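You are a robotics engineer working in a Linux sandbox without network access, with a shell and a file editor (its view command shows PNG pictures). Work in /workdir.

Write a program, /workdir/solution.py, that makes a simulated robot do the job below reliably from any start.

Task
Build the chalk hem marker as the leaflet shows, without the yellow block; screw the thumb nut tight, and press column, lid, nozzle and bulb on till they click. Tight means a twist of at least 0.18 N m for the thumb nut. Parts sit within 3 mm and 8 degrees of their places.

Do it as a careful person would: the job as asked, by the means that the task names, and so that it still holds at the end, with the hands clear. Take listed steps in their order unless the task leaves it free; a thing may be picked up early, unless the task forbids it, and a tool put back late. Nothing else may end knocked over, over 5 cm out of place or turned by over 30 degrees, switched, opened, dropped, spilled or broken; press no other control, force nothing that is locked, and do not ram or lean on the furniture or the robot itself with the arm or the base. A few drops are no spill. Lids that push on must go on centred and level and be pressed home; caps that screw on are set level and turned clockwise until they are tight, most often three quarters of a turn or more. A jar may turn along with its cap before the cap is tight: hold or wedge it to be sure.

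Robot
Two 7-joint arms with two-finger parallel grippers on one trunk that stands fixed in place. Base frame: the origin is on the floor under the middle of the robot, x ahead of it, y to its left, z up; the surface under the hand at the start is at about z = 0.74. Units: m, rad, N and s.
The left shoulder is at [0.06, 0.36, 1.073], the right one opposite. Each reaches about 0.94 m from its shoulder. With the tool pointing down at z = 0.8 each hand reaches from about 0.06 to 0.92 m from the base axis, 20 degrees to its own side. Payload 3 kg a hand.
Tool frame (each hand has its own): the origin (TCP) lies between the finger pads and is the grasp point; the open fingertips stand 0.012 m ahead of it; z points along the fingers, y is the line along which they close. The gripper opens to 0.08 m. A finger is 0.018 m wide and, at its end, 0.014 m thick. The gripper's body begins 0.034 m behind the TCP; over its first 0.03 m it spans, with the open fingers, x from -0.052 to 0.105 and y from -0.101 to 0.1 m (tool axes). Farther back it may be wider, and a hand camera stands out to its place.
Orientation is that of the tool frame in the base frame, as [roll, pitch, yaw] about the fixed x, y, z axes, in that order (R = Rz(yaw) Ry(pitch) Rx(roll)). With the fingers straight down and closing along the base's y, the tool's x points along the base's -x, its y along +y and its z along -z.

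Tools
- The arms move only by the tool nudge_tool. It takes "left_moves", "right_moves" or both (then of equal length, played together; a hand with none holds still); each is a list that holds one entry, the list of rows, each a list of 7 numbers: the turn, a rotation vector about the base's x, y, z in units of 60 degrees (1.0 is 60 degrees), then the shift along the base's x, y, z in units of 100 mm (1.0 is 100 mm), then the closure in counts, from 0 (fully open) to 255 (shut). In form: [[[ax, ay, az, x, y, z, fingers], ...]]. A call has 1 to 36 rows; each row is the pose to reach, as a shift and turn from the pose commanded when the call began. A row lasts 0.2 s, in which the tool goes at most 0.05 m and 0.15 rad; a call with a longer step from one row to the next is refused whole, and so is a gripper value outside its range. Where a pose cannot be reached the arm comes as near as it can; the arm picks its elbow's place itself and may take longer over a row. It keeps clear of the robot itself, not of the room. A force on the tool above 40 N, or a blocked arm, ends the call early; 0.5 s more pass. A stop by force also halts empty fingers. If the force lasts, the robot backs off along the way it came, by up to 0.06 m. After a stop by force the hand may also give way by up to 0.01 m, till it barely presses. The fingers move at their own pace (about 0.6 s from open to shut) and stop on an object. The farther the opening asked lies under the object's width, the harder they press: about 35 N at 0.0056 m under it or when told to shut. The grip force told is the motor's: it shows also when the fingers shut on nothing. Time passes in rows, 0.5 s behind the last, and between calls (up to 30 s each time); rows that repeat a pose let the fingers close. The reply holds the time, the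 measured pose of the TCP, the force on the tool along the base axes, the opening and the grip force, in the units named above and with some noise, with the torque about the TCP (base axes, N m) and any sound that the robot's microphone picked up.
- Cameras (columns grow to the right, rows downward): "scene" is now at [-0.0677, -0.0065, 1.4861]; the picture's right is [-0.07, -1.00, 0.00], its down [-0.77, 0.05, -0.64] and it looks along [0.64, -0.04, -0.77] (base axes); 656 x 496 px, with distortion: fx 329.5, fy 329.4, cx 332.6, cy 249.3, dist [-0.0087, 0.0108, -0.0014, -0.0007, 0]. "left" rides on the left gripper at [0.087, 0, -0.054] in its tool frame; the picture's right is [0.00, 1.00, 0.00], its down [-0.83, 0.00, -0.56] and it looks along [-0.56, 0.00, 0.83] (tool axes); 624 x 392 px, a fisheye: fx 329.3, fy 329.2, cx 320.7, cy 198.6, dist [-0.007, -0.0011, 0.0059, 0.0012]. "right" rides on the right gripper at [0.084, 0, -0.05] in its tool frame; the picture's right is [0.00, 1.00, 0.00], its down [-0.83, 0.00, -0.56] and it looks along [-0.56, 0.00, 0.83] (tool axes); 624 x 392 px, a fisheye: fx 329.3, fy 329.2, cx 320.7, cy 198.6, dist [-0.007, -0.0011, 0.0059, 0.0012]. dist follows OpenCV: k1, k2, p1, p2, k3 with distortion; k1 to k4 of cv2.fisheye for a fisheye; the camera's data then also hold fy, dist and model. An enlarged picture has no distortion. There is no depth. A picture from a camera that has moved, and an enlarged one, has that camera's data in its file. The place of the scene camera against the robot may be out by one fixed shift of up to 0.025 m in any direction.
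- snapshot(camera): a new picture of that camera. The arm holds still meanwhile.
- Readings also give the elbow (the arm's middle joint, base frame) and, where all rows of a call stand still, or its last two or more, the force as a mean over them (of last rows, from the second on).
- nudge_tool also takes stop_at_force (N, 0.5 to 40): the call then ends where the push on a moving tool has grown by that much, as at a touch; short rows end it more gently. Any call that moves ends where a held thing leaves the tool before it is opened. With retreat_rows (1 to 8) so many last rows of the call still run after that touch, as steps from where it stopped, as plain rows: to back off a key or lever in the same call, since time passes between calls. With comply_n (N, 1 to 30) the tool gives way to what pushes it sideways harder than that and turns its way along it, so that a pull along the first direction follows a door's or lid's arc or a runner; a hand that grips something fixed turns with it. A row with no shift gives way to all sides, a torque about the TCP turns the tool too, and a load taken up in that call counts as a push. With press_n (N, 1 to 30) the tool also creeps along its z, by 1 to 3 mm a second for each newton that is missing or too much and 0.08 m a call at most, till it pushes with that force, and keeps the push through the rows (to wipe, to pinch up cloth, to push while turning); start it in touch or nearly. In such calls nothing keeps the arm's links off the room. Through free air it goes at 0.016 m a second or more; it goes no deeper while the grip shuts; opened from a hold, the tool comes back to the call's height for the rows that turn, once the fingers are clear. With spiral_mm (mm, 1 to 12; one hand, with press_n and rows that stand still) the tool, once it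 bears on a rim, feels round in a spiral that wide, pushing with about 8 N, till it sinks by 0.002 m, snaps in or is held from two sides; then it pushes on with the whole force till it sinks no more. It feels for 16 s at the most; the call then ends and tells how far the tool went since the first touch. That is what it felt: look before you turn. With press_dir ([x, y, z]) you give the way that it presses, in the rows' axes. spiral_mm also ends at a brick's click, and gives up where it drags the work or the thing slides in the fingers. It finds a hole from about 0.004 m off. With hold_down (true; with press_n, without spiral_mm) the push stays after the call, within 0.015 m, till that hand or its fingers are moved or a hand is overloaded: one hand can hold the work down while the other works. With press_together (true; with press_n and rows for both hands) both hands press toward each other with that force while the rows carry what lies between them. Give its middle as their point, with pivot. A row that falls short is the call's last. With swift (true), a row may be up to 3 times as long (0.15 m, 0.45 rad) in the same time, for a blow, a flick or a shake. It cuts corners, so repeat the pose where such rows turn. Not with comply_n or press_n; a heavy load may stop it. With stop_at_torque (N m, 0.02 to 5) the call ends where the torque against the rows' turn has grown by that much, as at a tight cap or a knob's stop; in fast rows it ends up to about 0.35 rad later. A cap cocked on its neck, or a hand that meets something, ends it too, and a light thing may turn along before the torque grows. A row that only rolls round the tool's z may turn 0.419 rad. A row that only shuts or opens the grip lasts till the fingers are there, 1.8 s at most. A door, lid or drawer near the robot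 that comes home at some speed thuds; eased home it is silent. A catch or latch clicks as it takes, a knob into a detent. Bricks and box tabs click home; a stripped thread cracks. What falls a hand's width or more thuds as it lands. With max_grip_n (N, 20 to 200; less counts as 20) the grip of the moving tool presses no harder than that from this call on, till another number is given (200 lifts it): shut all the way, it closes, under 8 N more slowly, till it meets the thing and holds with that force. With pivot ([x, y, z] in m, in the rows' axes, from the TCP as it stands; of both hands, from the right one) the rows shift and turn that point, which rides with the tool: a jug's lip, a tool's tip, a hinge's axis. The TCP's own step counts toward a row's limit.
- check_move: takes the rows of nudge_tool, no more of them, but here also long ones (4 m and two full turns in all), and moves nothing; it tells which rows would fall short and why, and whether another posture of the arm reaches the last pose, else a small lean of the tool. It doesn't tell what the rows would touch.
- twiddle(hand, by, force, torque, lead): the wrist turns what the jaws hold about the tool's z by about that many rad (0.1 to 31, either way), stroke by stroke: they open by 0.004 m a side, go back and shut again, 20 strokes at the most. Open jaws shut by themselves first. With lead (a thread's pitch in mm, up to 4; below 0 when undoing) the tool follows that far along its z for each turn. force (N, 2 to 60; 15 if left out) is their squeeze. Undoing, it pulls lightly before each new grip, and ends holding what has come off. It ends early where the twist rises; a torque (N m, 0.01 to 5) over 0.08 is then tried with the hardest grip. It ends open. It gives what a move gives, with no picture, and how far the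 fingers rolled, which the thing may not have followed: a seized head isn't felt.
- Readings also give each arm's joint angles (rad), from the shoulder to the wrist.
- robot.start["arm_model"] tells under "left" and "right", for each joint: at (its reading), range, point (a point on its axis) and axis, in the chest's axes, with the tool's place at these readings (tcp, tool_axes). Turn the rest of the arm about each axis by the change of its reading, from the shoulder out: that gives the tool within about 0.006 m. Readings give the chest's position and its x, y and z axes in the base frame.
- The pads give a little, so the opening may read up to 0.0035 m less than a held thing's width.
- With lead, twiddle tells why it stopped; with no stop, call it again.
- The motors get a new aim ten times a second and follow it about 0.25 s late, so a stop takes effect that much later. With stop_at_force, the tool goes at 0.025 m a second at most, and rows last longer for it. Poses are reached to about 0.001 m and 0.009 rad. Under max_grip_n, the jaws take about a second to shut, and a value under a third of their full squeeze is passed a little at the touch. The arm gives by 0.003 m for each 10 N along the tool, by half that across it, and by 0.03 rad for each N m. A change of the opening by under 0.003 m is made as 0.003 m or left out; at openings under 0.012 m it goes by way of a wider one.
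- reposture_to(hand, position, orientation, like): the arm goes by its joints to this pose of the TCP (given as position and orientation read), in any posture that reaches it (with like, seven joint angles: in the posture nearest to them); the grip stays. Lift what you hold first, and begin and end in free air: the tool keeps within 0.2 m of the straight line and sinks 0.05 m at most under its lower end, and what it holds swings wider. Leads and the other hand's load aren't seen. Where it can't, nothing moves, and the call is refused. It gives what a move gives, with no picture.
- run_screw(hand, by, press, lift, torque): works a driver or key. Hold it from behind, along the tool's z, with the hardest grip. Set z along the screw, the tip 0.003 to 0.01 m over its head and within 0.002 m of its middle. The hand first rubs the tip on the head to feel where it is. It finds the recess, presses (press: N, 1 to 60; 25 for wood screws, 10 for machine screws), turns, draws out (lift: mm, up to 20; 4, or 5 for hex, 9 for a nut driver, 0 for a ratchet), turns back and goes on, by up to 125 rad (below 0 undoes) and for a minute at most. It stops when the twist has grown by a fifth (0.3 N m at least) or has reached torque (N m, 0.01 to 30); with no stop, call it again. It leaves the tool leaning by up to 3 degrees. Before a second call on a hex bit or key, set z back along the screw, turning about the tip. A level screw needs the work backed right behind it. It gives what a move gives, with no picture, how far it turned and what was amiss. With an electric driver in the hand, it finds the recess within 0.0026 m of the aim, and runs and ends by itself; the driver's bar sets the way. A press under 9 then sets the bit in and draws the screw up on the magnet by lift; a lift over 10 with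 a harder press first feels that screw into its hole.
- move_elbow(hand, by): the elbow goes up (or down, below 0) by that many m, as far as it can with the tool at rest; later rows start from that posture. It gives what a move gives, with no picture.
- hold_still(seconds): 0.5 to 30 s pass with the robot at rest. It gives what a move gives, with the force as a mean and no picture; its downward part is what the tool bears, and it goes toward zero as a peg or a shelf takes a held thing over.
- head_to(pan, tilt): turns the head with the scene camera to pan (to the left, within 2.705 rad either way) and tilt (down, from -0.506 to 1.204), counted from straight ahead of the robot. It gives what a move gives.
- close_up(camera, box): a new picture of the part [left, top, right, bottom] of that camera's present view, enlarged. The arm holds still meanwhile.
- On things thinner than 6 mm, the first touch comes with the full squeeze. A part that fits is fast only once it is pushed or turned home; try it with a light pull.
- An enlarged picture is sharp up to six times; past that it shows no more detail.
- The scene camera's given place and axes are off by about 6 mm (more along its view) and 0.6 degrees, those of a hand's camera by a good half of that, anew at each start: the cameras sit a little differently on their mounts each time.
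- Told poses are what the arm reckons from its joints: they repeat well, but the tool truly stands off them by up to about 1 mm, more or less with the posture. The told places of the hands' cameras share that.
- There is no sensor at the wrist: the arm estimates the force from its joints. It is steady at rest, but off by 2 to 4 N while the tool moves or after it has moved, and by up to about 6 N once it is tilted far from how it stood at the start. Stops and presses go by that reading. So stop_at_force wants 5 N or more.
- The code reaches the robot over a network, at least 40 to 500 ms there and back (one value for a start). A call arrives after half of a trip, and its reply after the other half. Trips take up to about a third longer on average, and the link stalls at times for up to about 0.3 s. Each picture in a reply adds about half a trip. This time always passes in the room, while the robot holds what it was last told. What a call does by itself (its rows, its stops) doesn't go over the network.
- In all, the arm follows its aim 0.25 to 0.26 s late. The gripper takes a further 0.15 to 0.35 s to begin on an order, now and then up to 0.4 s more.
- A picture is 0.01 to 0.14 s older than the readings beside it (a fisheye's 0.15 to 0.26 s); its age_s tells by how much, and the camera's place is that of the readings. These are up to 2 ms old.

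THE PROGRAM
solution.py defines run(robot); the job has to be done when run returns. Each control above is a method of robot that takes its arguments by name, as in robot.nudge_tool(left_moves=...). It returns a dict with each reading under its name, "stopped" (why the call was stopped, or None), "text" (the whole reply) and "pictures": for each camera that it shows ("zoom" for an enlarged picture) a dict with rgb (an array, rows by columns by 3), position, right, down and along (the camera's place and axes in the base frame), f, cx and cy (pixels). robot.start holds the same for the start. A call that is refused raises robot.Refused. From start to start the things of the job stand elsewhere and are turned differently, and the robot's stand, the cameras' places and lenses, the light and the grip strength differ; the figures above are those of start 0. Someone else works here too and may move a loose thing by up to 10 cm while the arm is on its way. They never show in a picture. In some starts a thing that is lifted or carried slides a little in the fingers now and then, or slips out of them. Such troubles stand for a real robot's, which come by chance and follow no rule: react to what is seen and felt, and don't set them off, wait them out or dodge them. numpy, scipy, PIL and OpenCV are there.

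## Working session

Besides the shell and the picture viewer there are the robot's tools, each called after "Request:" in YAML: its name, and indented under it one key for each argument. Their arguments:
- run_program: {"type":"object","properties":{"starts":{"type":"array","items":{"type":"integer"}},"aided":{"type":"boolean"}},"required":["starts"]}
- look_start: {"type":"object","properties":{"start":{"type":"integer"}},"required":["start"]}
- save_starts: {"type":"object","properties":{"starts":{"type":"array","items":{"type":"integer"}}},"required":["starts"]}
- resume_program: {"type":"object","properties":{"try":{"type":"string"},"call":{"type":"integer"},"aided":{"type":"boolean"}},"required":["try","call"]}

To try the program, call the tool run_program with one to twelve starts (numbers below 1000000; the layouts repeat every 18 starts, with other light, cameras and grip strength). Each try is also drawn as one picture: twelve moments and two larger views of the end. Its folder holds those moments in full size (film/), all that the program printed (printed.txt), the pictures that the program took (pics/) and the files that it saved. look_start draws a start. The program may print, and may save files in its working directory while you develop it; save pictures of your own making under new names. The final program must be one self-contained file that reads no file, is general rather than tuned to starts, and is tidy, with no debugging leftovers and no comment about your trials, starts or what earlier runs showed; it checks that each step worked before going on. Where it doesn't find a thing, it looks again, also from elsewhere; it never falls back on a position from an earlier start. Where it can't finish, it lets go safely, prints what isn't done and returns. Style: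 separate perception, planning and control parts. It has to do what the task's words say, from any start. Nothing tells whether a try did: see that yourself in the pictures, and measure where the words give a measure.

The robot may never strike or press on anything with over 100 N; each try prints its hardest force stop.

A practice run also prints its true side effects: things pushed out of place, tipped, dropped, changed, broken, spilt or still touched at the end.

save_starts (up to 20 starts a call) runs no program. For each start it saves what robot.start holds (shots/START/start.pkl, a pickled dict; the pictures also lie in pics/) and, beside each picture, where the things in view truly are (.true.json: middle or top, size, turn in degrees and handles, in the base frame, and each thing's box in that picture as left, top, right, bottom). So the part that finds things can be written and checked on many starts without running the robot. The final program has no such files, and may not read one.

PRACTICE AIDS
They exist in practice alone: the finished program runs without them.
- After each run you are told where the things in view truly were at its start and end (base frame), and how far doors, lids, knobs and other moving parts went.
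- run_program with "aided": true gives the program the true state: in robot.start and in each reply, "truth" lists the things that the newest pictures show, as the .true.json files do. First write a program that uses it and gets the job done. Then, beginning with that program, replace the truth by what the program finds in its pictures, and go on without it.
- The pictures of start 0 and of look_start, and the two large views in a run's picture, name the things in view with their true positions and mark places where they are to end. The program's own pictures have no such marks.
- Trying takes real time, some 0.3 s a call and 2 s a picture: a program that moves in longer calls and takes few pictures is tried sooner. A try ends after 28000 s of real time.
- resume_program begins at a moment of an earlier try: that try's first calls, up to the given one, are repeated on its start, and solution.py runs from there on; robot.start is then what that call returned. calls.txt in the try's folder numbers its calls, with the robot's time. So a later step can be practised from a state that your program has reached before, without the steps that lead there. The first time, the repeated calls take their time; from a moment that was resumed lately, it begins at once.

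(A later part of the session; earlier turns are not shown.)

```bash
cd /workdir; cat src/50_arm.py src/55_route.py
```

```text
# =============================================================================
# Planning: reach and clearance
# =============================================================================

class ArmModel:
    """Forward and inverse kinematics of one arm, for many poses at once."""

    REST = np.array([0.15, 0.1, 0.0, 2.0, 0.0, 1.1, 0.0])
    LOW = np.array([-1.9, -1.5, -1.4, 0.62, -1.9, -0.3])       # the postures that plans keep to
    HIGH = np.array([1.9, 1.55, 1.4, 2.98, 1.9, 2.9])

    def __init__(self, told, chest):
        self.zero = np.array(told["at"])
        self.roll_range = np.array(told["range"][6])
        self.points = np.array(told["point"]) + chest
        self.axes = unit(np.array(told["axis"]))
        self.tool = frame(np.array(told["tcp"]) + chest, np.array(told["tool_axes"]).T)
        self.roll_sign = np.sign(self.axes[6] @ self.tool[:3, 2])
        self.shoulder = self.points[0]
        self.solved = {}
        self.shunned = []       # tool poses at which something went wrong

    def forward(self, joints):
        """Tool poses, and the points and axes of the joints, for rows of joint angles."""
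        count = len(joints)
        rotation, shift = np.tile(np.eye(3), (count, 1, 1)), np.zeros((count, 3))
        points, axes = np.zeros((2, count, 7, 3))
        for k, (point, axis) in enumerate(zip(self.points, self.axes)):
            points[:, k], axes[:, k] = rotation @ point + shift, rotation @ axis
            angle = (joints[:, k] - self.zero[k])[:, None, None]
            cross = np.cross(np.eye(3), axis)
            rotation = rotation @ (np.eye(3) + np.sin(angle) * cross + (1 - np.cos(angle)) * cross @ cross)
            shift = points[:, k] - rotation @ point
        poses = np.tile(np.eye(4), (count, 1, 1))
        poses[:, :3, :3], poses[:, :3, 3] = rotation, shift
        return poses @ self.tool, points, axes

    def solve(self, poses, seed=None, rounds=30):
        """Joint angles for tool poses, and how comfortably each is reached (below 0: not at all)."""
        poses = np.asarray(poses).reshape(-1, 4, 4)
        joints = np.tile(self.REST if seed is None else seed, (len(poses), 1))
        for k in range(rounds):
            reached, points, axes = self.forward(joints)
            error = np.c_[poses[:, :3, 3] - reached[:, :3, 3], 0.3 * np.cross(reached[:, :3, 2], poses[:, :3, 2])]
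            jacobian = np.concatenate([np.cross(axes, reached[:, None, :3, 3] - points), 0.3 * axes], 2)[:, :6]
            jacobian[..., 3:] -= reached[:, None, :3, 2] * np.sum(jacobian[..., 3:] * reached[:, None, :3, 2], 2,
                                                                  keepdims=True)
            ease = (self.REST - joints)[:, :6] * [0.1, 0, 0.25, 0, 0.1, 0.05] * (k < rounds - 6)
            rest = error - np.einsum("njk,nj->nk", jacobian, ease)
            gram = jacobian.transpose(0, 2, 1) @ jacobian + 3e-4 * np.eye(6)
            step = ease + (jacobian @ np.linalg.solve(gram, rest[..., None]))[..., 0]
            step *= np.minimum(1, 0.4 / np.maximum(np.abs(step).max(1, keepdims=True), 1e-9))
            joints[:, :6] = np.clip(joints[:, :6] + step, self.LOW - 0.1, self.HIGH + 0.1)
        reached = self.forward(joints)[0]
        local = reached[:, :3, :3].transpose(0, 2, 1) @ poses[:, :3, :3]
        roll = joints[:, 6] + self.roll_sign * np.arctan2(local[:, 1, 0], local[:, 0, 0])
        middle = self.roll_range.mean()
        joints[:, 6] = (roll - middle + np.pi) % (2 * np.pi) + middle - np.pi
        margins = np.c_[joints[:, :6] - self.LOW, self.HIGH - joints[:, :6],
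                        np.ptp(self.roll_range) / 2 - 0.25 - np.abs(joints[:, 6] - middle)]
        missed = (np.linalg.norm(reached[:, :3, 3] - poses[:, :3, 3], axis=1) > 1 * MM) | (local[:, 2, 2] < 0.9999)
        return joints, np.where(missed, -1.0, margins.min(1))

    @staticmethod
    def cells(poses):
        """Keys that are equal for tool poses so close that one posture stands for all."""
        return np.c_[poses[:, :3, 3] / 0.015, poses[:, :3, 2] * 30, poses[:, :3, 0] * 30].round()

    def posture(self, pose):
        """Like solve, for one pose and only roughly."""
        key = tuple(self.cells(pose[None])[0])
        if key not in self.solved:
            self.solved[key] = [result[0] for result in self.solve(pose)]
        return self.solved[key]

    def distrust(self, poses):
        """For each tool pose, how many of the shunned ones it is like."""
        return sum((np.linalg.norm(poses[:, :3, 3] - other[:3, 3], axis=1) < 0.02)
                   & (np.sum(poses[:, :3, :3] * other[:3, :3], (1, 2)) > 1 + 2 * np.cos(20 * DEG)) for other in self.shunned)

    def limb_balls(self, joints):
        """Centres of the LIMB_BALLS, for rows of joint angles."""
        _, points, axes = self.forward(np.reshape(joints, (-1, 7)))
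        wrist, elbow = points[:, None, 5], points[:, None, 3]
        return wrist + LIMB_BALLS[:, :1] * (elbow - wrist) + LIMB_BALLS[:, 1:2] * axes[:, None, 5]


# Balls that hold the forearm: share of the way from the wrist to the elbow, shift along the wrist's axis, radius.
LIMB_BALLS = np.array([(0, aside, 0.06) for aside in (-0.08, -0.04, 0, 0.04, 0.08)]
                      + [(share, aside, 0.05) for share in (0.18, 0.36) for aside in (-0.07, 0, 0.07)]
                      + [(0.55, 0, 0.075), (1, 0, 0.1)])
OPEN = 0.08         # the widest opening of the fingers
FINGERTIP = 0.012   # how far their tips stand ahead of the TCP


CAMERA_TURN = turn(-34 * DEG * Y)
HAND_BODY = np.array([[(-20, -102, -60), (20, 102, -34)],         # palm
                      [(-30, -102, -112), (30, 102, -60)],
                      [(-52, -18, -78), (-20, 18, -39)],          # box beside the palm
                      [(20, -8, -104), (56, 8, -78)],             # camera stalk
                      [(56, -8, -90), (86, 8, -62)],
                      [(-46, -90, -150), (46, 90, -100)],         # flange and wrist
                      [(-55, -55, -290), (55, 55, -150)]]) * MM
CAMERA_BOX = np.array([[(-13, -15, -28), (13, 15, 0)]]) * MM      # along the camera's axes, from its lens
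CAMERA_PLACE = frame((0.085, 0, -0.052), CAMERA_TURN)


def finger_boxes(gap):
    """The fingers as boxes in the tool frame (lowest and highest corners); the first two are the tips."""
    half = gap / 2 / MM
    finger = np.array([[(-9, half, -7), (9, half + 14.5, 12)],
                       [(-10, half + 7, -16), (10, half + 22, -7)],
                       [(-10.5, half + 12, -34), (10.5, half + 26.5, -16)]])
    mirrored = finger.copy()
    mirrored[:, :, 1] = -finger[:, ::-1, 1]
    return np.stack([finger, mirrored], 1).reshape(-1, 2, 3) * MM


def box_distances(boxes, points):
    """For each box, its distance to the nearest of the points (0 if one is inside)."""
    if not len(points):
        return np.full(len(boxes), 1.0)
    boxes, points = boxes.astype(np.float32), points.astype(np.float32)
    outside = np.maximum(np.maximum(boxes[:, None, 0] - points, points - boxes[:, None, 1]), 0)
    return np.sqrt(np.einsum("bpk,bpk->bp", outside, outside).min(1))


def box_corners(boxes):
    picks = np.array(list(itertools.product((0, 1), repeat=3)))
    return boxes[:, picks, np.arange(3)]


class Obstacles:
    """The surfaces that a hand must keep clear of."""

    def __init__(self, world, without=(), extra=()):
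        self.world = world
        bodies = world.bodies(without) + list(extra)
        clouds = [carry(pose, shape.points) for shape, pose in bodies] + [carry(world.board, BOARD_RIM)]
        self.points = np.concatenate(clouds)
        self.tree = cKDTree(self.points)

    def _distances(self, boxes, pose, points):
        corners = carry(pose, box_corners(boxes))
        above = self.world.in_the_open(corners).min(1)
        local = carry(inverse(pose), points)
        near = np.all((local > boxes[:, 0].min(0) - 0.04) & (local < boxes[:, 1].max(0) + 0.04), 1)
        return np.minimum(np.minimum(above, 0.04), box_distances(boxes, local[near]))

    def room(self, tool, gap, cargo=None):
        """Clearances, up to 4 cm: of the fingers, of the rest of the hand, and of a (shape, hold) cargo."""
        points = self.points[np.linalg.norm(self.points - carry(tool, (0, 0, -0.06)), axis=1) < 0.3]
        fingers = self._distances(finger_boxes(gap), tool, points).min()
        body = min(self._distances(HAND_BODY, tool, points).min(),
                   self._distances(CAMERA_BOX, tool @ CAMERA_PLACE, points).min())
        if cargo is None:
            return fingers, body, 0.04
        shape, hold = cargo
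        box = np.array([[shape.corners.min(0), shape.corners.max(0)]])
        return fingers, body, self._distances(box, tool @ hold, points).min()

    def limb_room(self, model, joints):
        """The least clearance of the forearm in rows of joint angles."""
        balls = model.limb_balls(joints)
        nearest = self.tree.query(balls, distance_upper_bound=0.2)[0]
        return (np.minimum(nearest, self.world.in_the_open(balls)) - LIMB_BALLS[:, 2]).min()


# =============================================================================
# Planning: routes and viewpoints
# =============================================================================

DOWN = np.diag([-1.0, 1.0, -1.0])     # the tool pointing down, its camera toward the robot
ROW_SHIFT, ROW_TURN = 0.045, 0.14     # the longest steps of a row
CARRY_SHIFT = 0.032                   # and with a part in the hand


def between(start, goal, shares, roll=None):
    """Poses on the straight way from start to goal; roll is the turn about the tool's z on the way."""
    lean = turn_vector(swing(start[:3, 2], goal[:3, 2]))
    if roll is None:
        roll = short_roll(start, goal)
    return [frame(start[:3, 3] + s * (goal[:3, 3] - start[:3, 3]), turn(s * lean) @ start[:3, :3] @ turn(s * roll * Z))
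            for s in shares]


def short_roll(start, goal):
    rest = (swing(start[:3, 2], goal[:3, 2]) @ start[:3, :3]).T @ goal[:3, :3]
    return np.arctan2(rest[1, 0], rest[0, 0])


def straight(start, goal, step=ROW_SHIFT):
    """Rows from start to goal."""
    angle = np.hypot(angle_between(start[:3, 2], goal[:3, 2]), short_roll(start, goal))
    rows = int(np.ceil(max(np.linalg.norm(goal[:3, 3] - start[:3, 3]) / step, angle / ROW_TURN - 0.03, 1e-6)))
    return between(start, goal, np.arange(1, rows + 1) / rows)


def eased(start, rows):
    """The rows with the first and the last at half speed."""
    first = between(start, rows[0], [0.5]) + rows
    return first[:-1] + between(first[-2], first[-1], [0.5, 1])


def plan_route(model, joints, start, goal, obstacles, gap, cargo=None):
    """Rows that take the tool up, across and down to the goal clear of everything, or None.

    A part is carried slowly and no higher than need be, so that it would not fall far.
    """
    bearings = [np.arctan2(*(pose[:2, 3] - model.shoulder[:2])[::-1]) for pose in (start, goal)]
    wanted = model.roll_sign * (model.solve(goal)[0][0, 6] - joints[6]) - (bearings[1] - bearings[0])
    roll = short_roll(start, goal)
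    roll += 2 * np.pi * np.round((wanted - roll) / (2 * np.pi))
    angle = np.hypot(roll, angle_between(start[:3, 2], goal[:3, 2]))
    distance = np.linalg.norm((goal - start)[:2, 3])
    ends = min(min(obstacles.room(pose, gap, cargo)) for pose in (start, goal))
    margin = min(0.018 if cargo else 0.028, max(0.8 * ends, 0.3 * (distance + 0.1 * angle)))
    step, lowest = CARRY_SHIFT if cargo else ROW_SHIFT, min(start[2, 3], goal[2, 3])

    def clear(pose, least):
        return min(obstacles.room(pose, gap, cargo)) >= least

    def lifted(pose, height):
        return shifted(pose, (height - pose[2, 3]) * Z)

    def righted(pose, share):
        return turned(pose, turn(share * turn_vector(swing(pose[:3, 2], unit(0.15 * X - Z)))), pose[:3, 3])

    for detour, rise, righting in ((0, 0, 0), (0, 0, 1), (0, 0.05, 1), (0.4, 0, 0), (0.4, 0.08, 1), (0.7, 0.15, 1)):
        bow = detour * (np.r_[model.shoulder[:2] + (0.42, 0), 0] - (start + goal)[:3, 3] / 2) * (1, 1, 0)
        length = distance + np.pi * np.linalg.norm(bow)
        shares = np.linspace(0, 1, int(np.ceil(max(length / (0.8 * step), angle / ROW_TURN, 1))) + 1)
        track = [righted(shifted(pose, swell * bow), righting * min(1.5 * swell, 1))
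                 for swell, pose in zip(np.sin(np.pi * shares), between(start, goal, shares, roll))]
        levels = [(lowest if cargo else pose[2, 3]) + rise + np.arange(0, 0.3, 0.01) for pose in track]
        floors = np.array([next((z for z in heights if clear(lifted(pose, z), margin)), heights[-1])
                           for pose, heights in zip(track, levels)])
        floors[[0, -1]] = np.maximum(floors[[0, -1]], (start[2, 3], goal[2, 3]))
        heights = (floors - (1.2 if cargo else 0.6) * max(length, 0.1 * angle) * np.abs(shares[:, None] - shares)).max(1)
        corners = [start] + [lifted(pose, z) for pose, z in zip(track, heights)] + [goal]
        rows = [row for a, b in zip(corners, corners[1:]) if not np.allclose(a, b, atol=1e-4) for row in straight(a, b, step)]
        rows = eased(start, rows or [goal])
        if all(clear(row, min(0.7 * ends, 4 * MM)) for row in rows):
            solved, comfort = model.solve(rows)
            if comfort.min() > -0.1 and obstacles.limb_room(model, solved) > 8 * MM:
                return rows
    return None


def plan_view(model, mount, tool, target, distance, obstacles, bodies, gap, avoid=(), slant=34 * DEG, margin=0.025):
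    """A tool pose from which the hand's camera sees the target, or None.

    The view is about slant off the vertical, and comes from another side than the directions to avoid.
    """
    poses, costs = [], []
    for yaw, pitch, stretch in itertools.product(np.arange(0, 360, 20) * DEG, np.array([-25, -12, 0, 12, 25]) * DEG,
                                                 (1.0, 1.3, 1.7)):
        rotation = turn(yaw * Z) @ turn(pitch * Y) @ DOWN
        along = rotation @ mount[:3, 2]
        pose = frame(target - distance * stretch * along - rotation @ mount[:3, 3], rotation)
        crowding = sum(ramp(angle_between(along, other), 50 * DEG, 0) for other in avoid)
        way = np.linalg.norm(pose[:3, 3] - tool[:3, 3]) + 0.1 * abs(short_roll(tool, pose))
        poses.append(pose)
        costs.append(way + 0.5 * abs(angle_between(along, -Z) - slant) + 0.6 * (stretch - 1) + 1.5 * crowding)
    joints, comfort = model.solve(poses)
    for k in np.argsort(np.array(costs) + 0.8 * ramp(comfort, 0.6, 0.1) + model.distrust(np.array(poses))):
        if comfort[k] < 0.1 or min(*obstacles.room(poses[k], gap), obstacles.limb_room(model, joints[k])) < margin:
            continue
        if not hidden(carry(poses[k], mount[:3, 3]), target[None], bodies)[0]:
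            return poses[k]
    return None


def plan_sight(model, mount, hover, spots, obstacles, bodies, gap, cargo):
    """The pose near a hovering one from which the hand's camera best sees some spots, past what the hand holds."""
    back, side = unit(np.cross(Z, hover[:3, 1])), hover[:3, 1]
    options = []
    for x, y, z in itertools.product((12, 30, 55, 0), (0, 30, -30, 60, -60), (0, 20)):
        shift = (x * back + y * side + z * Z) * MM
        pose = shifted(hover, shift)
        camera = pose @ mount
        local = carry(inverse(camera), spots)
        unseen = hidden(camera[:3, 3], spots, bodies + hand_bodies(pose, gap) + [(cargo[0], pose @ cargo[1])]) \
            | np.any(np.abs(local[:, :2]) > local[:, 2:] * (1.1, 0.75), 1)
        options.append((np.linalg.norm(shift - 8 * MM * back) + 0.15 * unseen.mean(), pose))
    for _, pose in sorted(options, key=lambda option: option[0]):
        if min(obstacles.room(pose, gap, cargo)) > 4 * MM and model.posture(pose)[1] > 0:
            return pose
    return hover


def plan_upright(model, tool, position, obstacles, gap):
    """A pose with the fingers straight down at a position, rolled like the tool as far as there is room; or None."""
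    poses = np.array([frame(position, turn(yaw * DEG * Z) @ DOWN) for yaw in range(0, 360, 15)])
    comfort = model.solve(poses)[1]
    for k in np.argsort([abs(short_roll(tool, pose)) for pose in poses] + 3 * ramp(comfort, 0.3, 0)):
        if comfort[k] > 0 and min(obstacles.room(poses[k], gap)) > 1 * MM:
            return poses[k]
    return None
```

```bash
cd /workdir; cat src/60_grasp.py
```

```text
# =============================================================================
# Planning: grips and transfers
# =============================================================================


BACK_OFF = 0.055                            # a part is looked at from this far behind its grasp
HOVER = 0.016                               # and held this far over its guide while that is looked at
RELEASE = 7 * MM                            # the fingers open by this much to let go
GOOD_ENOUGH, STOP_OVER = 3.0, 1.0           # costs: of a transfer that needs no better, and of setting a part down
CROSSING = 0.24                             # how far a hand goes over to the other hand's side


@dataclass
class Grip:
    tool: np.ndarray        # the tool's pose in the part's frame
    width: float
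    cost: float


@dataclass
class Transfer:
    """One pick and one put: the tool's pose at the part, and the part's pose where it is let go."""
    hand: str
    grip: Grip
    pick: np.ndarray
    opening: float
    goal: np.ndarray
    final: bool
    cost: float


LEANS = sorted({sign * lean for lean in (0, 12, 22, 33, 45, 56, 68, 80, 90, 112, 135, 158) for sign in (1, -1)} | {180})


@functools.lru_cache(None)
def grips_of(name):
    """The ways to hold a part: pinches, leans about the closing axis, and places of the pads."""
    step, shape, grips = STEP_OF[name], SHAPES[name], []
    for pinch, side, lean in itertools.product(step.pinches, (0, 180) if step.symmetry == 1 else (0,), LEANS):
        middle, half = (pinch.high + pinch.low) / 2, (pinch.high - pinch.low) / 2
        faces = frame(middle * MM * Z, turn((side + pinch.spin) * DEG * Z) @ turn(pinch.tip * DEG * X))
        patch = np.array([(x, 0, z) for x in np.linspace(-1, 1, 9) * pinch.breadth for z in np.arange(0.25 - half, half, 0.5)])
        rotation = turn(lean * DEG * Y) @ DOWN
        backs = (0, 3, 6, 9) if lean and pinch.breadth else (0, 3, 6) if lean else (0,)
        for depth, back in itertools.product(np.arange(-4, min(2 * half + 4, 20), 2 if half < 12 else 3), backs):
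            tool = frame((half - depth) * MM * Z - (PAD_MIDDLE + back * MM) * rotation[:, 2], rotation)
            on_pad = np.abs(carry(inverse(tool), patch * MM) - PAD_MIDDLE * Z).max(1) < PAD_HALF - 0.5 * MM
            contact = on_pad.mean() * 2 * half * max(pinch.breadth * MM / PAD_HALF, 1)
            points = carry(inverse(faces @ tool), shape.points)
            if (contact < 4.5 or box_distances(finger_boxes((pinch.width + 3) * MM), points).min() == 0
                    or box_distances(HAND_BODY, points).min() < 4 * MM):
                continue
            cost = 1.2 * ramp(contact, 12, 4) ** 2 + 0.006 * abs(lean) + 0.03 * back + 0.01 * depth + 1.0 * bool(pinch.tip)
            grips.append(Grip(faces @ tool, pinch.width * MM, cost))
    return grips


def posture_costs(model, tools, world, widths):
    """A first, cheap rating of many tool poses for one arm; infinite where they are out of the question."""
    slant = np.arccos(np.clip(-tools[:, 2, 2], -1, 1))
    side = np.sign(model.shoulder[1])
    costs = np.where((slant < 92 * DEG) & (side * tools[:, 1, 3] > -CROSSING), 0.8 * slant ** 2, np.inf)
    index = np.flatnonzero(np.isfinite(costs))
    if not len(index):
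        return costs
    tips = np.repeat(box_corners(finger_boxes(0)[:2]).reshape(1, -1, 3), len(index), 0)
    tips[:, :, 1] += np.repeat([1, -1], 8) * widths[index, None] / 2
    body = np.r_[box_corners(HAND_BODY).reshape(-1, 3), carry(CAMERA_PLACE, box_corners(CAMERA_BOX)[0])]
    for corners, margin in ((tips, 1.2 * MM), (body[None], 5 * MM)):
        corners = corners @ tools[index, :3, :3].transpose(0, 2, 1) + tools[index, None, :3, 3]
        costs[index[world.in_the_open(corners).min(1) < margin]] = np.inf
    index = np.flatnonzero(np.isfinite(costs))
    _, first, group = np.unique(model.cells(tools[index]), axis=0, return_index=True, return_inverse=True)
    if len(first):
        comfort = model.solve(tools[index[first]])[1][group.ravel()]
        costs[index] += np.where(comfort < 0, np.inf, 1.0 * ramp(comfort, 0.35, 0) ** 2)
    return costs + 1.0 * ramp(side * tools[:, 1, 3], -0.05, -CROSSING) + 1.5 * model.distrust(tools)


class End:
    """One end of a transfer: for each arm and grip, the best of the alike poses of the part there."""

    def __init__(self, models, world, name, parts, check):
        """parts[g] holds the part's poses to choose from for grip g; check rates a tool pose in full."""
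        self.models, self.check, self.grips = models, check, grips_of(name)
        self.parts = parts
        self.tools = parts @ np.array([grip.tool for grip in self.grips])[:, None]
        widths = np.repeat([grip.width for grip in self.grips], parts.shape[1])
        self.bounds = {hand: posture_costs(model, self.tools.reshape(-1, 4, 4), world, widths).reshape(parts.shape[:2])
                       for hand, model in models.items()}

    def best(self, hand, g, limit):
        """(cost, tool, part, opening) of the best choice that costs less than the limit, or None."""
        found = None
        for k in np.argsort(self.bounds[hand][g]):
            bound = self.bounds[hand][g, k]
            if not bound < limit:
                break
            cost, opening = self.check(self.models[hand], self.tools[g, k], self.grips[g])
            if bound + cost < limit:
                limit, found = bound + cost, (bound + cost, self.tools[g, k], self.parts[g, k], opening)
        return found

    def possible(self):
        return any(self.best(hand, g, 6.0) for hand, bounds in self.bounds.items() for g in np.argsort(bounds.min(1)))


def way_cost(model, obstacles, tools, opening, finger_margin=1.2 * MM):
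    """The cost of how near the hand comes to things at these poses; infinite if too near or out of reach."""
    fingers = body = 0.04
    for tool in tools:
        fingers, body = np.minimum((fingers, body), obstacles.room(tool, opening)[:2])
        if fingers < finger_margin or body < 1.5 * MM:
            return np.inf
    joints, comfort = map(np.array, zip(model.posture(tools[0]), model.posture(tools[-1])))
    limb = obstacles.limb_room(model, joints)
    if comfort.min() < 0 or limb < 15 * MM:
        return np.inf
    return 0.5 * ramp(fingers, 4 * MM, 1 * MM) + 0.7 * ramp(body, 20 * MM, 2 * MM) ** 2 + ramp(limb, 45 * MM, 15 * MM)


def backed(tool, distance):
    return shifted(tool, -distance * tool[:3, 2])


def pick_cost(obstacles, model, tool, grip):
    """The cost of going in to a grasp, and the widest opening for which there is room."""
    for penalty, spare in ((0, 16 * MM), (0.25, 10 * MM), (0.8, 6 * MM)):
        cost = way_cost(model, obstacles, [backed(tool, d) for d in (0, 0.015, 0.035, BACK_OFF)], grip.width + spare)
        if np.isfinite(cost):
            return cost + penalty, grip.width + spare
    return np.inf, None


def pick_end(models, world, name, pose):
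    check = functools.partial(pick_cost, Obstacles(world, [name]))
    parts = np.concatenate([way @ spins(STEP_OF[name].symmetry) for way in ways_up(name, pose) if way[2, 2] > -0.7 or way is pose])
    return End(models, world, name, np.repeat(parts[None], len(grips_of(name)), 0), check)


def seat_end(models, world, name):
    step, obstacles = STEP_OF[name], Obstacles(world, [name])
    seat = seat_of(step, world)
    up, mouth = seat[:3, 2], carry(seat, step.entry * MM * Z)
    screens = world.bodies([name, step.on])

    def check(model, tool, grip):
        lifts = np.linspace(0, (step.entry - step.drop) * MM + HOVER, 4)
        cost = way_cost(model, obstacles, [shifted(tool, lift * up) for lift in lifts], grip.width + RELEASE, 0.8 * MM)
        if np.isfinite(cost):
            eye = carry(shifted(tool, lifts[-1] * up), CAMERA_PLACE[:3, 3])
            cost += 1.0 * hidden(eye, mouth[None], screens)[0]
        return cost, grip.width + RELEASE

    parts = shifted(seat, step.drop * MM * up) @ spins(step.symmetry)
    return End(models, world, name, np.repeat(parts[None], len(grips_of(name)), 0), check)


def table_end(models, world, name, rests, leeway):
    """Setting a part down at one of the resting poses, or up to leeway off them about the closing axis."""
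    shape, obstacles = SHAPES[name], Obstacles(world, [name])
    offs = sorted({0, leeway, -leeway}, key=abs)

    @functools.lru_cache(None)
    def choices(axis):
        poses = [turned(rest, turn(off * rest[:3, :3] @ axis), carry(rest, shape.middle)) for off in offs for rest in rests]
        return [world.rested(shape, pose) for pose in poses]

    def check(model, tool, grip):
        opening = min(grip.width + 2 * RELEASE, OPEN)
        return way_cost(model, obstacles, [tool, backed(tool, 0.025), backed(tool, BACK_OFF)], opening), opening

    parts = np.array([choices(tuple(grip.tool[:3, 1].round(3))) for grip in grips_of(name)])
    end = End(models, world, name, parts, check)
    end.bounds = {hand: bounds + 0.8 * np.repeat(offs, len(rests)).astype(bool) for hand, bounds in end.bounds.items()}
    return end


def least_cost(pick, put):
    """What a transfer between two ends costs at the least."""
    own = np.array([grip.cost for grip in pick.grips])
    return min((own + pick.bounds[hand].min(1) + put.bounds[hand].min(1)).min() for hand in pick.bounds)


def join(pick, put, final, favoured=None, limit=8.0):
    """The cheapest transfer between two ends that costs less than the limit, or None."""
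    options = [(grip.cost + 0.15 * (hand != favoured) + pick.bounds[hand][g].min() + put.bounds[hand][g].min(), hand, g)
               for hand in pick.bounds for g, grip in enumerate(pick.grips)]
    best = None
    for bound, hand, g in sorted(options):
        if not bound < limit - 0.1:
            break
        own = pick.grips[g].cost + 0.15 * (hand != favoured)
        there = put.best(hand, g, limit - own - pick.bounds[hand][g].min())
        here = there and pick.best(hand, g, limit - own - there[0])
        if here:
            limit = own + here[0] + there[0]
            best = Transfer(hand, pick.grips[g], here[1], here[3], there[2], final, limit)
    return best


def free_spots(world, name, bodies, count=4):
    """Places on the board with room for a part and a hand among the bodies, the best first."""
    grid = np.array([(x, y, 0) for x in np.arange(-0.12, 0.121, 0.02) for y in np.arange(-0.34, 0.341, 0.02)])
    spots = carry(world.board, grid)
    points = np.concatenate([carry(pose, shape.points[::5]) for shape, pose in bodies])
    height = points[:, 2] - world.board[2, 3]
    room = np.minimum(cKDTree(points[:, :2]).query(spots[:, :2])[0] - SHAPES[name].radius,
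                      cKDTree(points[height > 0.045, :2]).query(spots[:, :2])[0] - 0.08 if height.max() > 0.045 else 1)
    worth = np.minimum(room, 0.07) - 0.1 * np.abs(spots[:, 0] - 0.5) - 0.1 * np.maximum(np.abs(spots[:, 1]) - 0.17, 0)
    worth -= 0.03 * np.linalg.norm(spots - world.middle(name), axis=1)
    chosen = []
    for k in np.argsort(-worth):
        if room[k] > 0.012 and all(np.linalg.norm(spots[k] - other) > 0.09 for other in chosen):
            chosen.append(spots[k])
    return chosen[:count]


def adapted(transfer, model, world, name):
    """The same transfer for the part's corrected pose, or None if it no longer suits."""
    was = transfer.pick @ inverse(transfer.grip.tool)
    pose = alike(name, world.poses[name], was)
    if angle_between(pose[:3, 2], was[:3, 2]) > 15 * DEG:
        return None
    obstacles = Obstacles(world, [name])
    for rise in (0, 1 * MM, 2 * MM):
        pick = shifted(pose @ transfer.grip.tool, rise * Z)
        cost, opening = pick_cost(obstacles, model, pick, transfer.grip)
        if np.isfinite(cost):
            return replace(transfer, pick=pick, opening=opening, grip=replace(transfer.grip, tool=inverse(pose) @ pick))
    return None


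def rests_at(world, name, spot, rotation, count=12):
    """Poses in which a part rests at a spot, in so many steps of yaw."""
    shape = SHAPES[name]
    rest = world.rested(shape, frame(spot - rotation @ shape.middle, rotation))
    return [turned(rest, spin[:3, :3], spot) for spin in spins(count)]


def stand_end(models, world, name, spot):
    """Standing a part upright at a spot."""
    return table_end(models, world, name, rests_at(world, name, spot, np.eye(3)), STEP_OF[name].righting * DEG)


def plan_transfer(models, world, name, favoured=None):
    """The next transfer of a part: to its seat, else to stand it up on the board, else to lay it down afresh."""
    pick, seat = pick_end(models, world, name, world.poses[name]), seat_end(models, world, name)
    best = join(pick, seat, True, favoured)
    if (best and best.cost < GOOD_ENOUGH) or not pick.possible():
        return best
    least = best.cost if best else np.inf
    for spot in free_spots(world, name, world.bodies([name])) if name not in SQUASH else []:
        first = join(pick, stand_end(models, world, name, spot), False, favoured)
        if first:
            upright = world.rested(SHAPES[name], level(first.goal))
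            second = join(pick_end(models, world, name, upright), seat, True, first.hand)
            if second and first.cost + second.cost + STOP_OVER < least:
                best, least = first, first.cost + second.cost + STOP_OVER
        if least < 2 * GOOD_ENOUGH and best is first:
            break
    if best and least < 3 * GOOD_ENOUGH:
        return best
    return plan_afresh(models, world, name, favoured) or best


def plan_afresh(models, world, name, favoured=None):
    """A transfer that lays a part down at a place and in a way from which it can go on when its turn comes."""
    later, symmetry = at_turn_of(name, world), STEP_OF[name].symmetry
    pick = pick_end(models, world, name, world.poses[name])
    spots = free_spots(world, name, world.bodies([name]) + later.bodies([name]))
    onward = [seat_end(models, later, name)] + [stand_end(models, later, name, spot) for spot in spots[:1]
                                                if name not in SQUASH]
    now = settled(name, world.poses[name])[:3, :3]
    others = {tuple(rotation[2].round(2)): rotation for rotation in attitudes(name) if rotation[2] @ now[2] < 0.97}
    for rotation, spot in itertools.product([now, *others.values()], spots):
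        rests = rests_at(world, name, spot, rotation, 8)
        picks = [pick_end(models, later, name, rest) for rest in rests]
        for k in np.argsort([min(least_cost(again, end) for end in onward) for again in picks]):
            if any(join(picks[k], end, True, limit=5.0) for end in onward):
                put = table_end(models, world, name, list(rests[k] @ spins(symmetry)), (15 if rotation is now else 30) * DEG)
                first = join(pick, put, False, favoured)
                if first:
                    return first
    return None


def at_turn_of(name, world):
    """The world as it will be when the steps before a part's are done."""
    later = world.without([])
    for step in itertools.takewhile(lambda step: step.name != name, STEPS):
        if step.name not in world.built:
            later.poses[step.name] = seat_of(step, later)
    return later


def will_be_shut_in(models, world, name):
    """Whether a loose part can be taken now, and will be out of reach behind the marker when its turn comes."""
    if name not in world.poses or np.linalg.norm(world.middle(name) - world.middle("base")) > 0.3:
        return False
    now, then = (pick_end(models, state, name, world.poses[name]) for state in (world, at_turn_of(name, world)))
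    return not then.possible() and now.possible()
```

```bash
cd /workdir; cat src/70_control.py
```

```text
# =============================================================================
# Control
# =============================================================================

CALL_ROWS, CALL_TURN = 36, 2.6      # the most that one call takes
SETTLE = 4                          # rows of rest before a picture
LIGHT, HARD = 20, 200               # limits (N) to the grip
SLIP = "left the tool"              # how a stop is told when the fingers have lost their hold


class Trouble(Exception):
    """A step did not go as planned; the message says how."""


def camera_pose(picture):
    axes = np.array([picture["right"], picture["down"], picture["along"]], float).T
    return frame(picture["position"], Rotation.from_matrix(axes).as_matrix())


class Link:
    """The robot, with its latest readings."""

    def __init__(self, robot):
        self.robot, self.readings = robot, robot.start
        self.clicked = False    # whether a click was heard since this was last cleared

    def call(self, name, **arguments):
        try:
            reply = getattr(self.robot, name)(**arguments)
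        except self.robot.Refused as refusal:
            raise Trouble(f"{name} was refused: {refusal}") from refusal
        if "left_position" in reply:
            self.readings = reply
        self.clicked |= any(word in str(reply.get("heard")) for word in ("snap", "click"))
        return reply


class Camera:
    """Takes enlarged pictures; told is its nominal mount, and mount the calibrated one."""

    def __init__(self, link, name, told):
        self.link, self.name = link, name
        self.lens = link.robot.start["pictures"][name]
        self.told = self.mount = told
        self.grey = np.full(3, 128.0)

    def pixels(self, local):
        """Where points in the camera's frame fall in its whole picture, near enough to aim by."""
        off_axis = np.linalg.norm(local[:, :2], axis=1, keepdims=True)
        angle = np.arctan2(off_axis, local[:, 2:])
        radius = angle if self.lens.get("model") == "fisheye" else np.tan(np.minimum(angle, 1.4))
        return self.lens["f"] * radius * local[:, :2] / np.maximum(off_axis, 1e-9) + (self.lens["cx"], self.lens["cy"])

    def picture(self, carrier, points, border=8):
        """A View that shows the points; carrier is the pose of what the camera rides on."""
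        size = np.array(self.lens["rgb"].shape[1::-1])
        pixels = np.clip(self.pixels(carry(inverse(carrier @ self.mount), points)), 0, size)
        half = np.maximum(np.ptp(pixels, axis=0) / 2 + border, size.max() / 13)
        middle = np.clip((pixels.min(0) + pixels.max(0)) / 2, 20, size - 20)
        box = np.r_[np.maximum(middle - half, 0), np.minimum(middle + half, size)]
        picture = self.link.call("close_up", camera=self.name, box=[int(round(v)) for v in box])["pictures"]["zoom"]
        return View(picture, camera_pose(picture) @ inverse(self.told), self.mount, self.grey)


class Arm:
    """One arm with its hand and the hand's camera."""

    def __init__(self, link, hand):
        self.link, self.hand = link, hand
        start = link.robot.start
        self.model = ArmModel(start["arm_model"][hand], np.array(start["chest position"]))
        self.camera = Camera(link, hand, inverse(self.tool) @ camera_pose(start["pictures"][hand]))
        self.aim = self.tool        # the pose last commanded
        self.opening = self.gap     # the opening last commanded
        self.squeeze = HARD         # the most that the fingers may press
        self.cargo = None           # the shape of what it holds, and that part's pose in the tool's frame
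        self.lost_at = None         # where a part last slipped out
        self.parking = frame((0.64, np.sign(self.model.shoulder[1]) * 0.46, 1.03), DOWN)

    def reading(self, name):
        return self.link.readings[f"{self.hand}_{name}"]

    @property
    def tool(self):
        return frame(self.reading("position"), Rotation.from_euler("xyz", self.reading("orientation")).as_matrix())

    @property
    def gap(self):
        return self.reading("finger_gap")

    @property
    def gripping(self):
        return self.gap > 3 * MM and self.reading("finger_force") > 2

    @property
    def joints(self):
        return np.array(self.reading("joint angles"))

    @property
    def parked(self):
        return np.linalg.norm((self.tool - self.parking)[:3, 3]) < 0.03

    def rows(self, poses):
        closure = int(round(255 * (1 - np.clip(self.opening / OPEN, 0, 1))))
        return [[*(turn_vector(pose[:3, :3] @ self.aim[:3, :3].T) / (60 * DEG)).round(5).tolist(),
                 *((pose[:3, 3] - self.aim[:3, 3]) / 0.1).round(5).tolist(), closure] for pose in poses]

    def follow(self, poses, settle=0, **options):
        """Runs through the poses, then rests for settle rows; gives the last reply."""
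        poses = list(poses) + [poses[-1]] * settle
        while poses:
            turns = [np.linalg.norm(turn_vector(pose[:3, :3] @ self.aim[:3, :3].T)) for pose in poses[:CALL_ROWS]]
            count = next((k for k, angle in enumerate(turns) if angle > CALL_TURN), len(turns))
            batch, poses = poses[:count], poses[count:]
            reply = self.link.call("nudge_tool", **{f"{self.hand}_moves": [self.rows(batch)]}, **options)
            cut_short = reply["stopped"] or not self.near(batch[-1])
            self.aim = self.tool if cut_short else batch[-1]
            if self.cargo and (not self.gripping or SLIP in (reply["stopped"] or "")):
                self.cargo, self.lost_at = None, self.tool[:3, 3]
                raise Trouble(f"the part slipped out of the {self.hand} hand")
            if cut_short:
                break
        return reply

    def glide(self, goal, step=0.015, settle=0):
        """Goes straight to a pose through free air."""
        if self.follow(straight(self.aim, goal, step), settle)["stopped"]:
            raise Trouble(f"the {self.hand} hand was stopped on its way")

    def near(self, pose, shift=0.012, angle=0.07):
        tool = self.tool
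        return (np.linalg.norm(tool[:3, 3] - pose[:3, 3]) < shift
                and np.linalg.norm(turn_vector(tool[:3, :3] @ pose[:3, :3].T)) < angle)

    def creep(self, goal, force, step=4 * MM):
        """Goes slowly toward a pose; tells whether it met something on the way."""
        return bool(self.follow(straight(self.aim, goal, step), 1, stop_at_force=force)["stopped"])

    def feel(self):
        """Bears down on a rim and feels round for the way in."""
        self.follow([self.aim] * 3, press_n=10, press_dir=[0, 0, -1], spiral_mm=4)
        self.aim = self.tool

    def trim(self, pose):
        """Goes to a pose close by, and takes out what the arm falls short of it."""
        self.glide(pose, 0.01, SETTLE)
        error = (pose - self.tool)[:3, 3]
        if np.linalg.norm(error) > 0.8 * MM:
            self.follow([shifted(self.aim, error)], SETTLE)
            self.aim = pose

    def raise_elbow(self):
        """Brings the elbow, which wanders as the arm moves, back up to where the plans have it."""
        planned, real = self.model.forward(np.array([self.model.solve(self.aim)[0][0], self.joints]))[1][:, 3]
        if np.linalg.norm(planned - real) > 0.05 and planned[2] > real[2] + 5 * MM:
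            self.link.call("move_elbow", hand=self.hand, by=round(planned[2] - real[2] + 0.01, 3))

    def roll(self, angle, step=0.4):
        """Waits for the fingers, then turns the tool about its own z, as long as they keep their hold."""
        angles = np.linspace(0, angle, int(np.ceil(abs(angle) / step)) + 1)
        stop = self.follow([self.aim @ frame(rotation=turn(a * Z)) for a in angles], max_grip_n=self.squeeze)["stopped"]
        if stop and SLIP not in stop:
            raise Trouble(f"the {self.hand} hand was stopped in its turn")

    def wind_back(self, stroke):
        """Turns the tool to where it has room for a clockwise stroke."""
        model = self.model
        self.roll(model.roll_sign * (model.roll_range.mean() - self.joints[6]) - stroke / 2)
        self.raise_elbow()

    def set_fingers(self, opening):
        self.opening = opening
        self.follow([self.aim], settle=1, max_grip_n=self.squeeze)

    def picture(self, points, border=8):
        view = self.camera.picture(self.tool, points, border)
        view.hand_bodies = hand_bodies(view.tool, self.gap)
        return view


class Rig:
    """Both arms, moved one at a time and clear of all that is known of the table."""

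    def __init__(self, robot):
        self.link = Link(robot)
        self.arms = {hand: Arm(self.link, hand) for hand in HANDS}
        self.models = {hand: arm.model for hand, arm in self.arms.items()}
        self.scene = Camera(self.link, "scene", camera_pose(robot.start["pictures"]["scene"]))
        self.world = World(frame((0.6, 0, BOARD_TOP)))

    def arm_for(self, point):
        """The arm that is out already if the point is near the middle, else the one on its side."""
        busy = [arm for arm in self.arms.values() if not arm.parked and abs(point[1]) < 0.1]
        return busy[0] if busy else self.arms["left" if point[1] > 0 else "right"]

    def go(self, arm, goal):
        """Takes a hand to a pose and lets it come to rest there; the other hand is parked first."""
        self.park(but=arm)
        self.travel(arm, goal, SETTLE)

    def park(self, but=None):
        for arm in self.arms.values():
            if arm is not but and not arm.parked:
                self.travel(arm, arm.parking, 1, 0.03)

    def travel(self, arm, goal, settle, tolerance=1.5 * MM):
        for _ in range(3):
            arm.raise_elbow()
            rows = plan_route(arm.model, arm.joints, arm.aim, goal, Obstacles(self.world), arm.gap, arm.cargo)
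            if rows is None and not (arm.parked or goal is arm.parking):
                self.travel(arm, arm.parking, 1, 0.03)
                continue
            if rows is None:
                break
            if arm.follow(rows, settle)["stopped"]:
                raise Trouble(f"the {arm.hand} hand was stopped on its way")
            if arm.near(goal, tolerance, max(7 * tolerance, 0.02)):
                arm.raise_elbow()
                return
            arm.aim, tolerance = arm.tool, tolerance + 1 * MM
        arm.model.shunned.append(goal)
        raise Trouble(f"the {arm.hand} hand finds no way to where it is needed")
```

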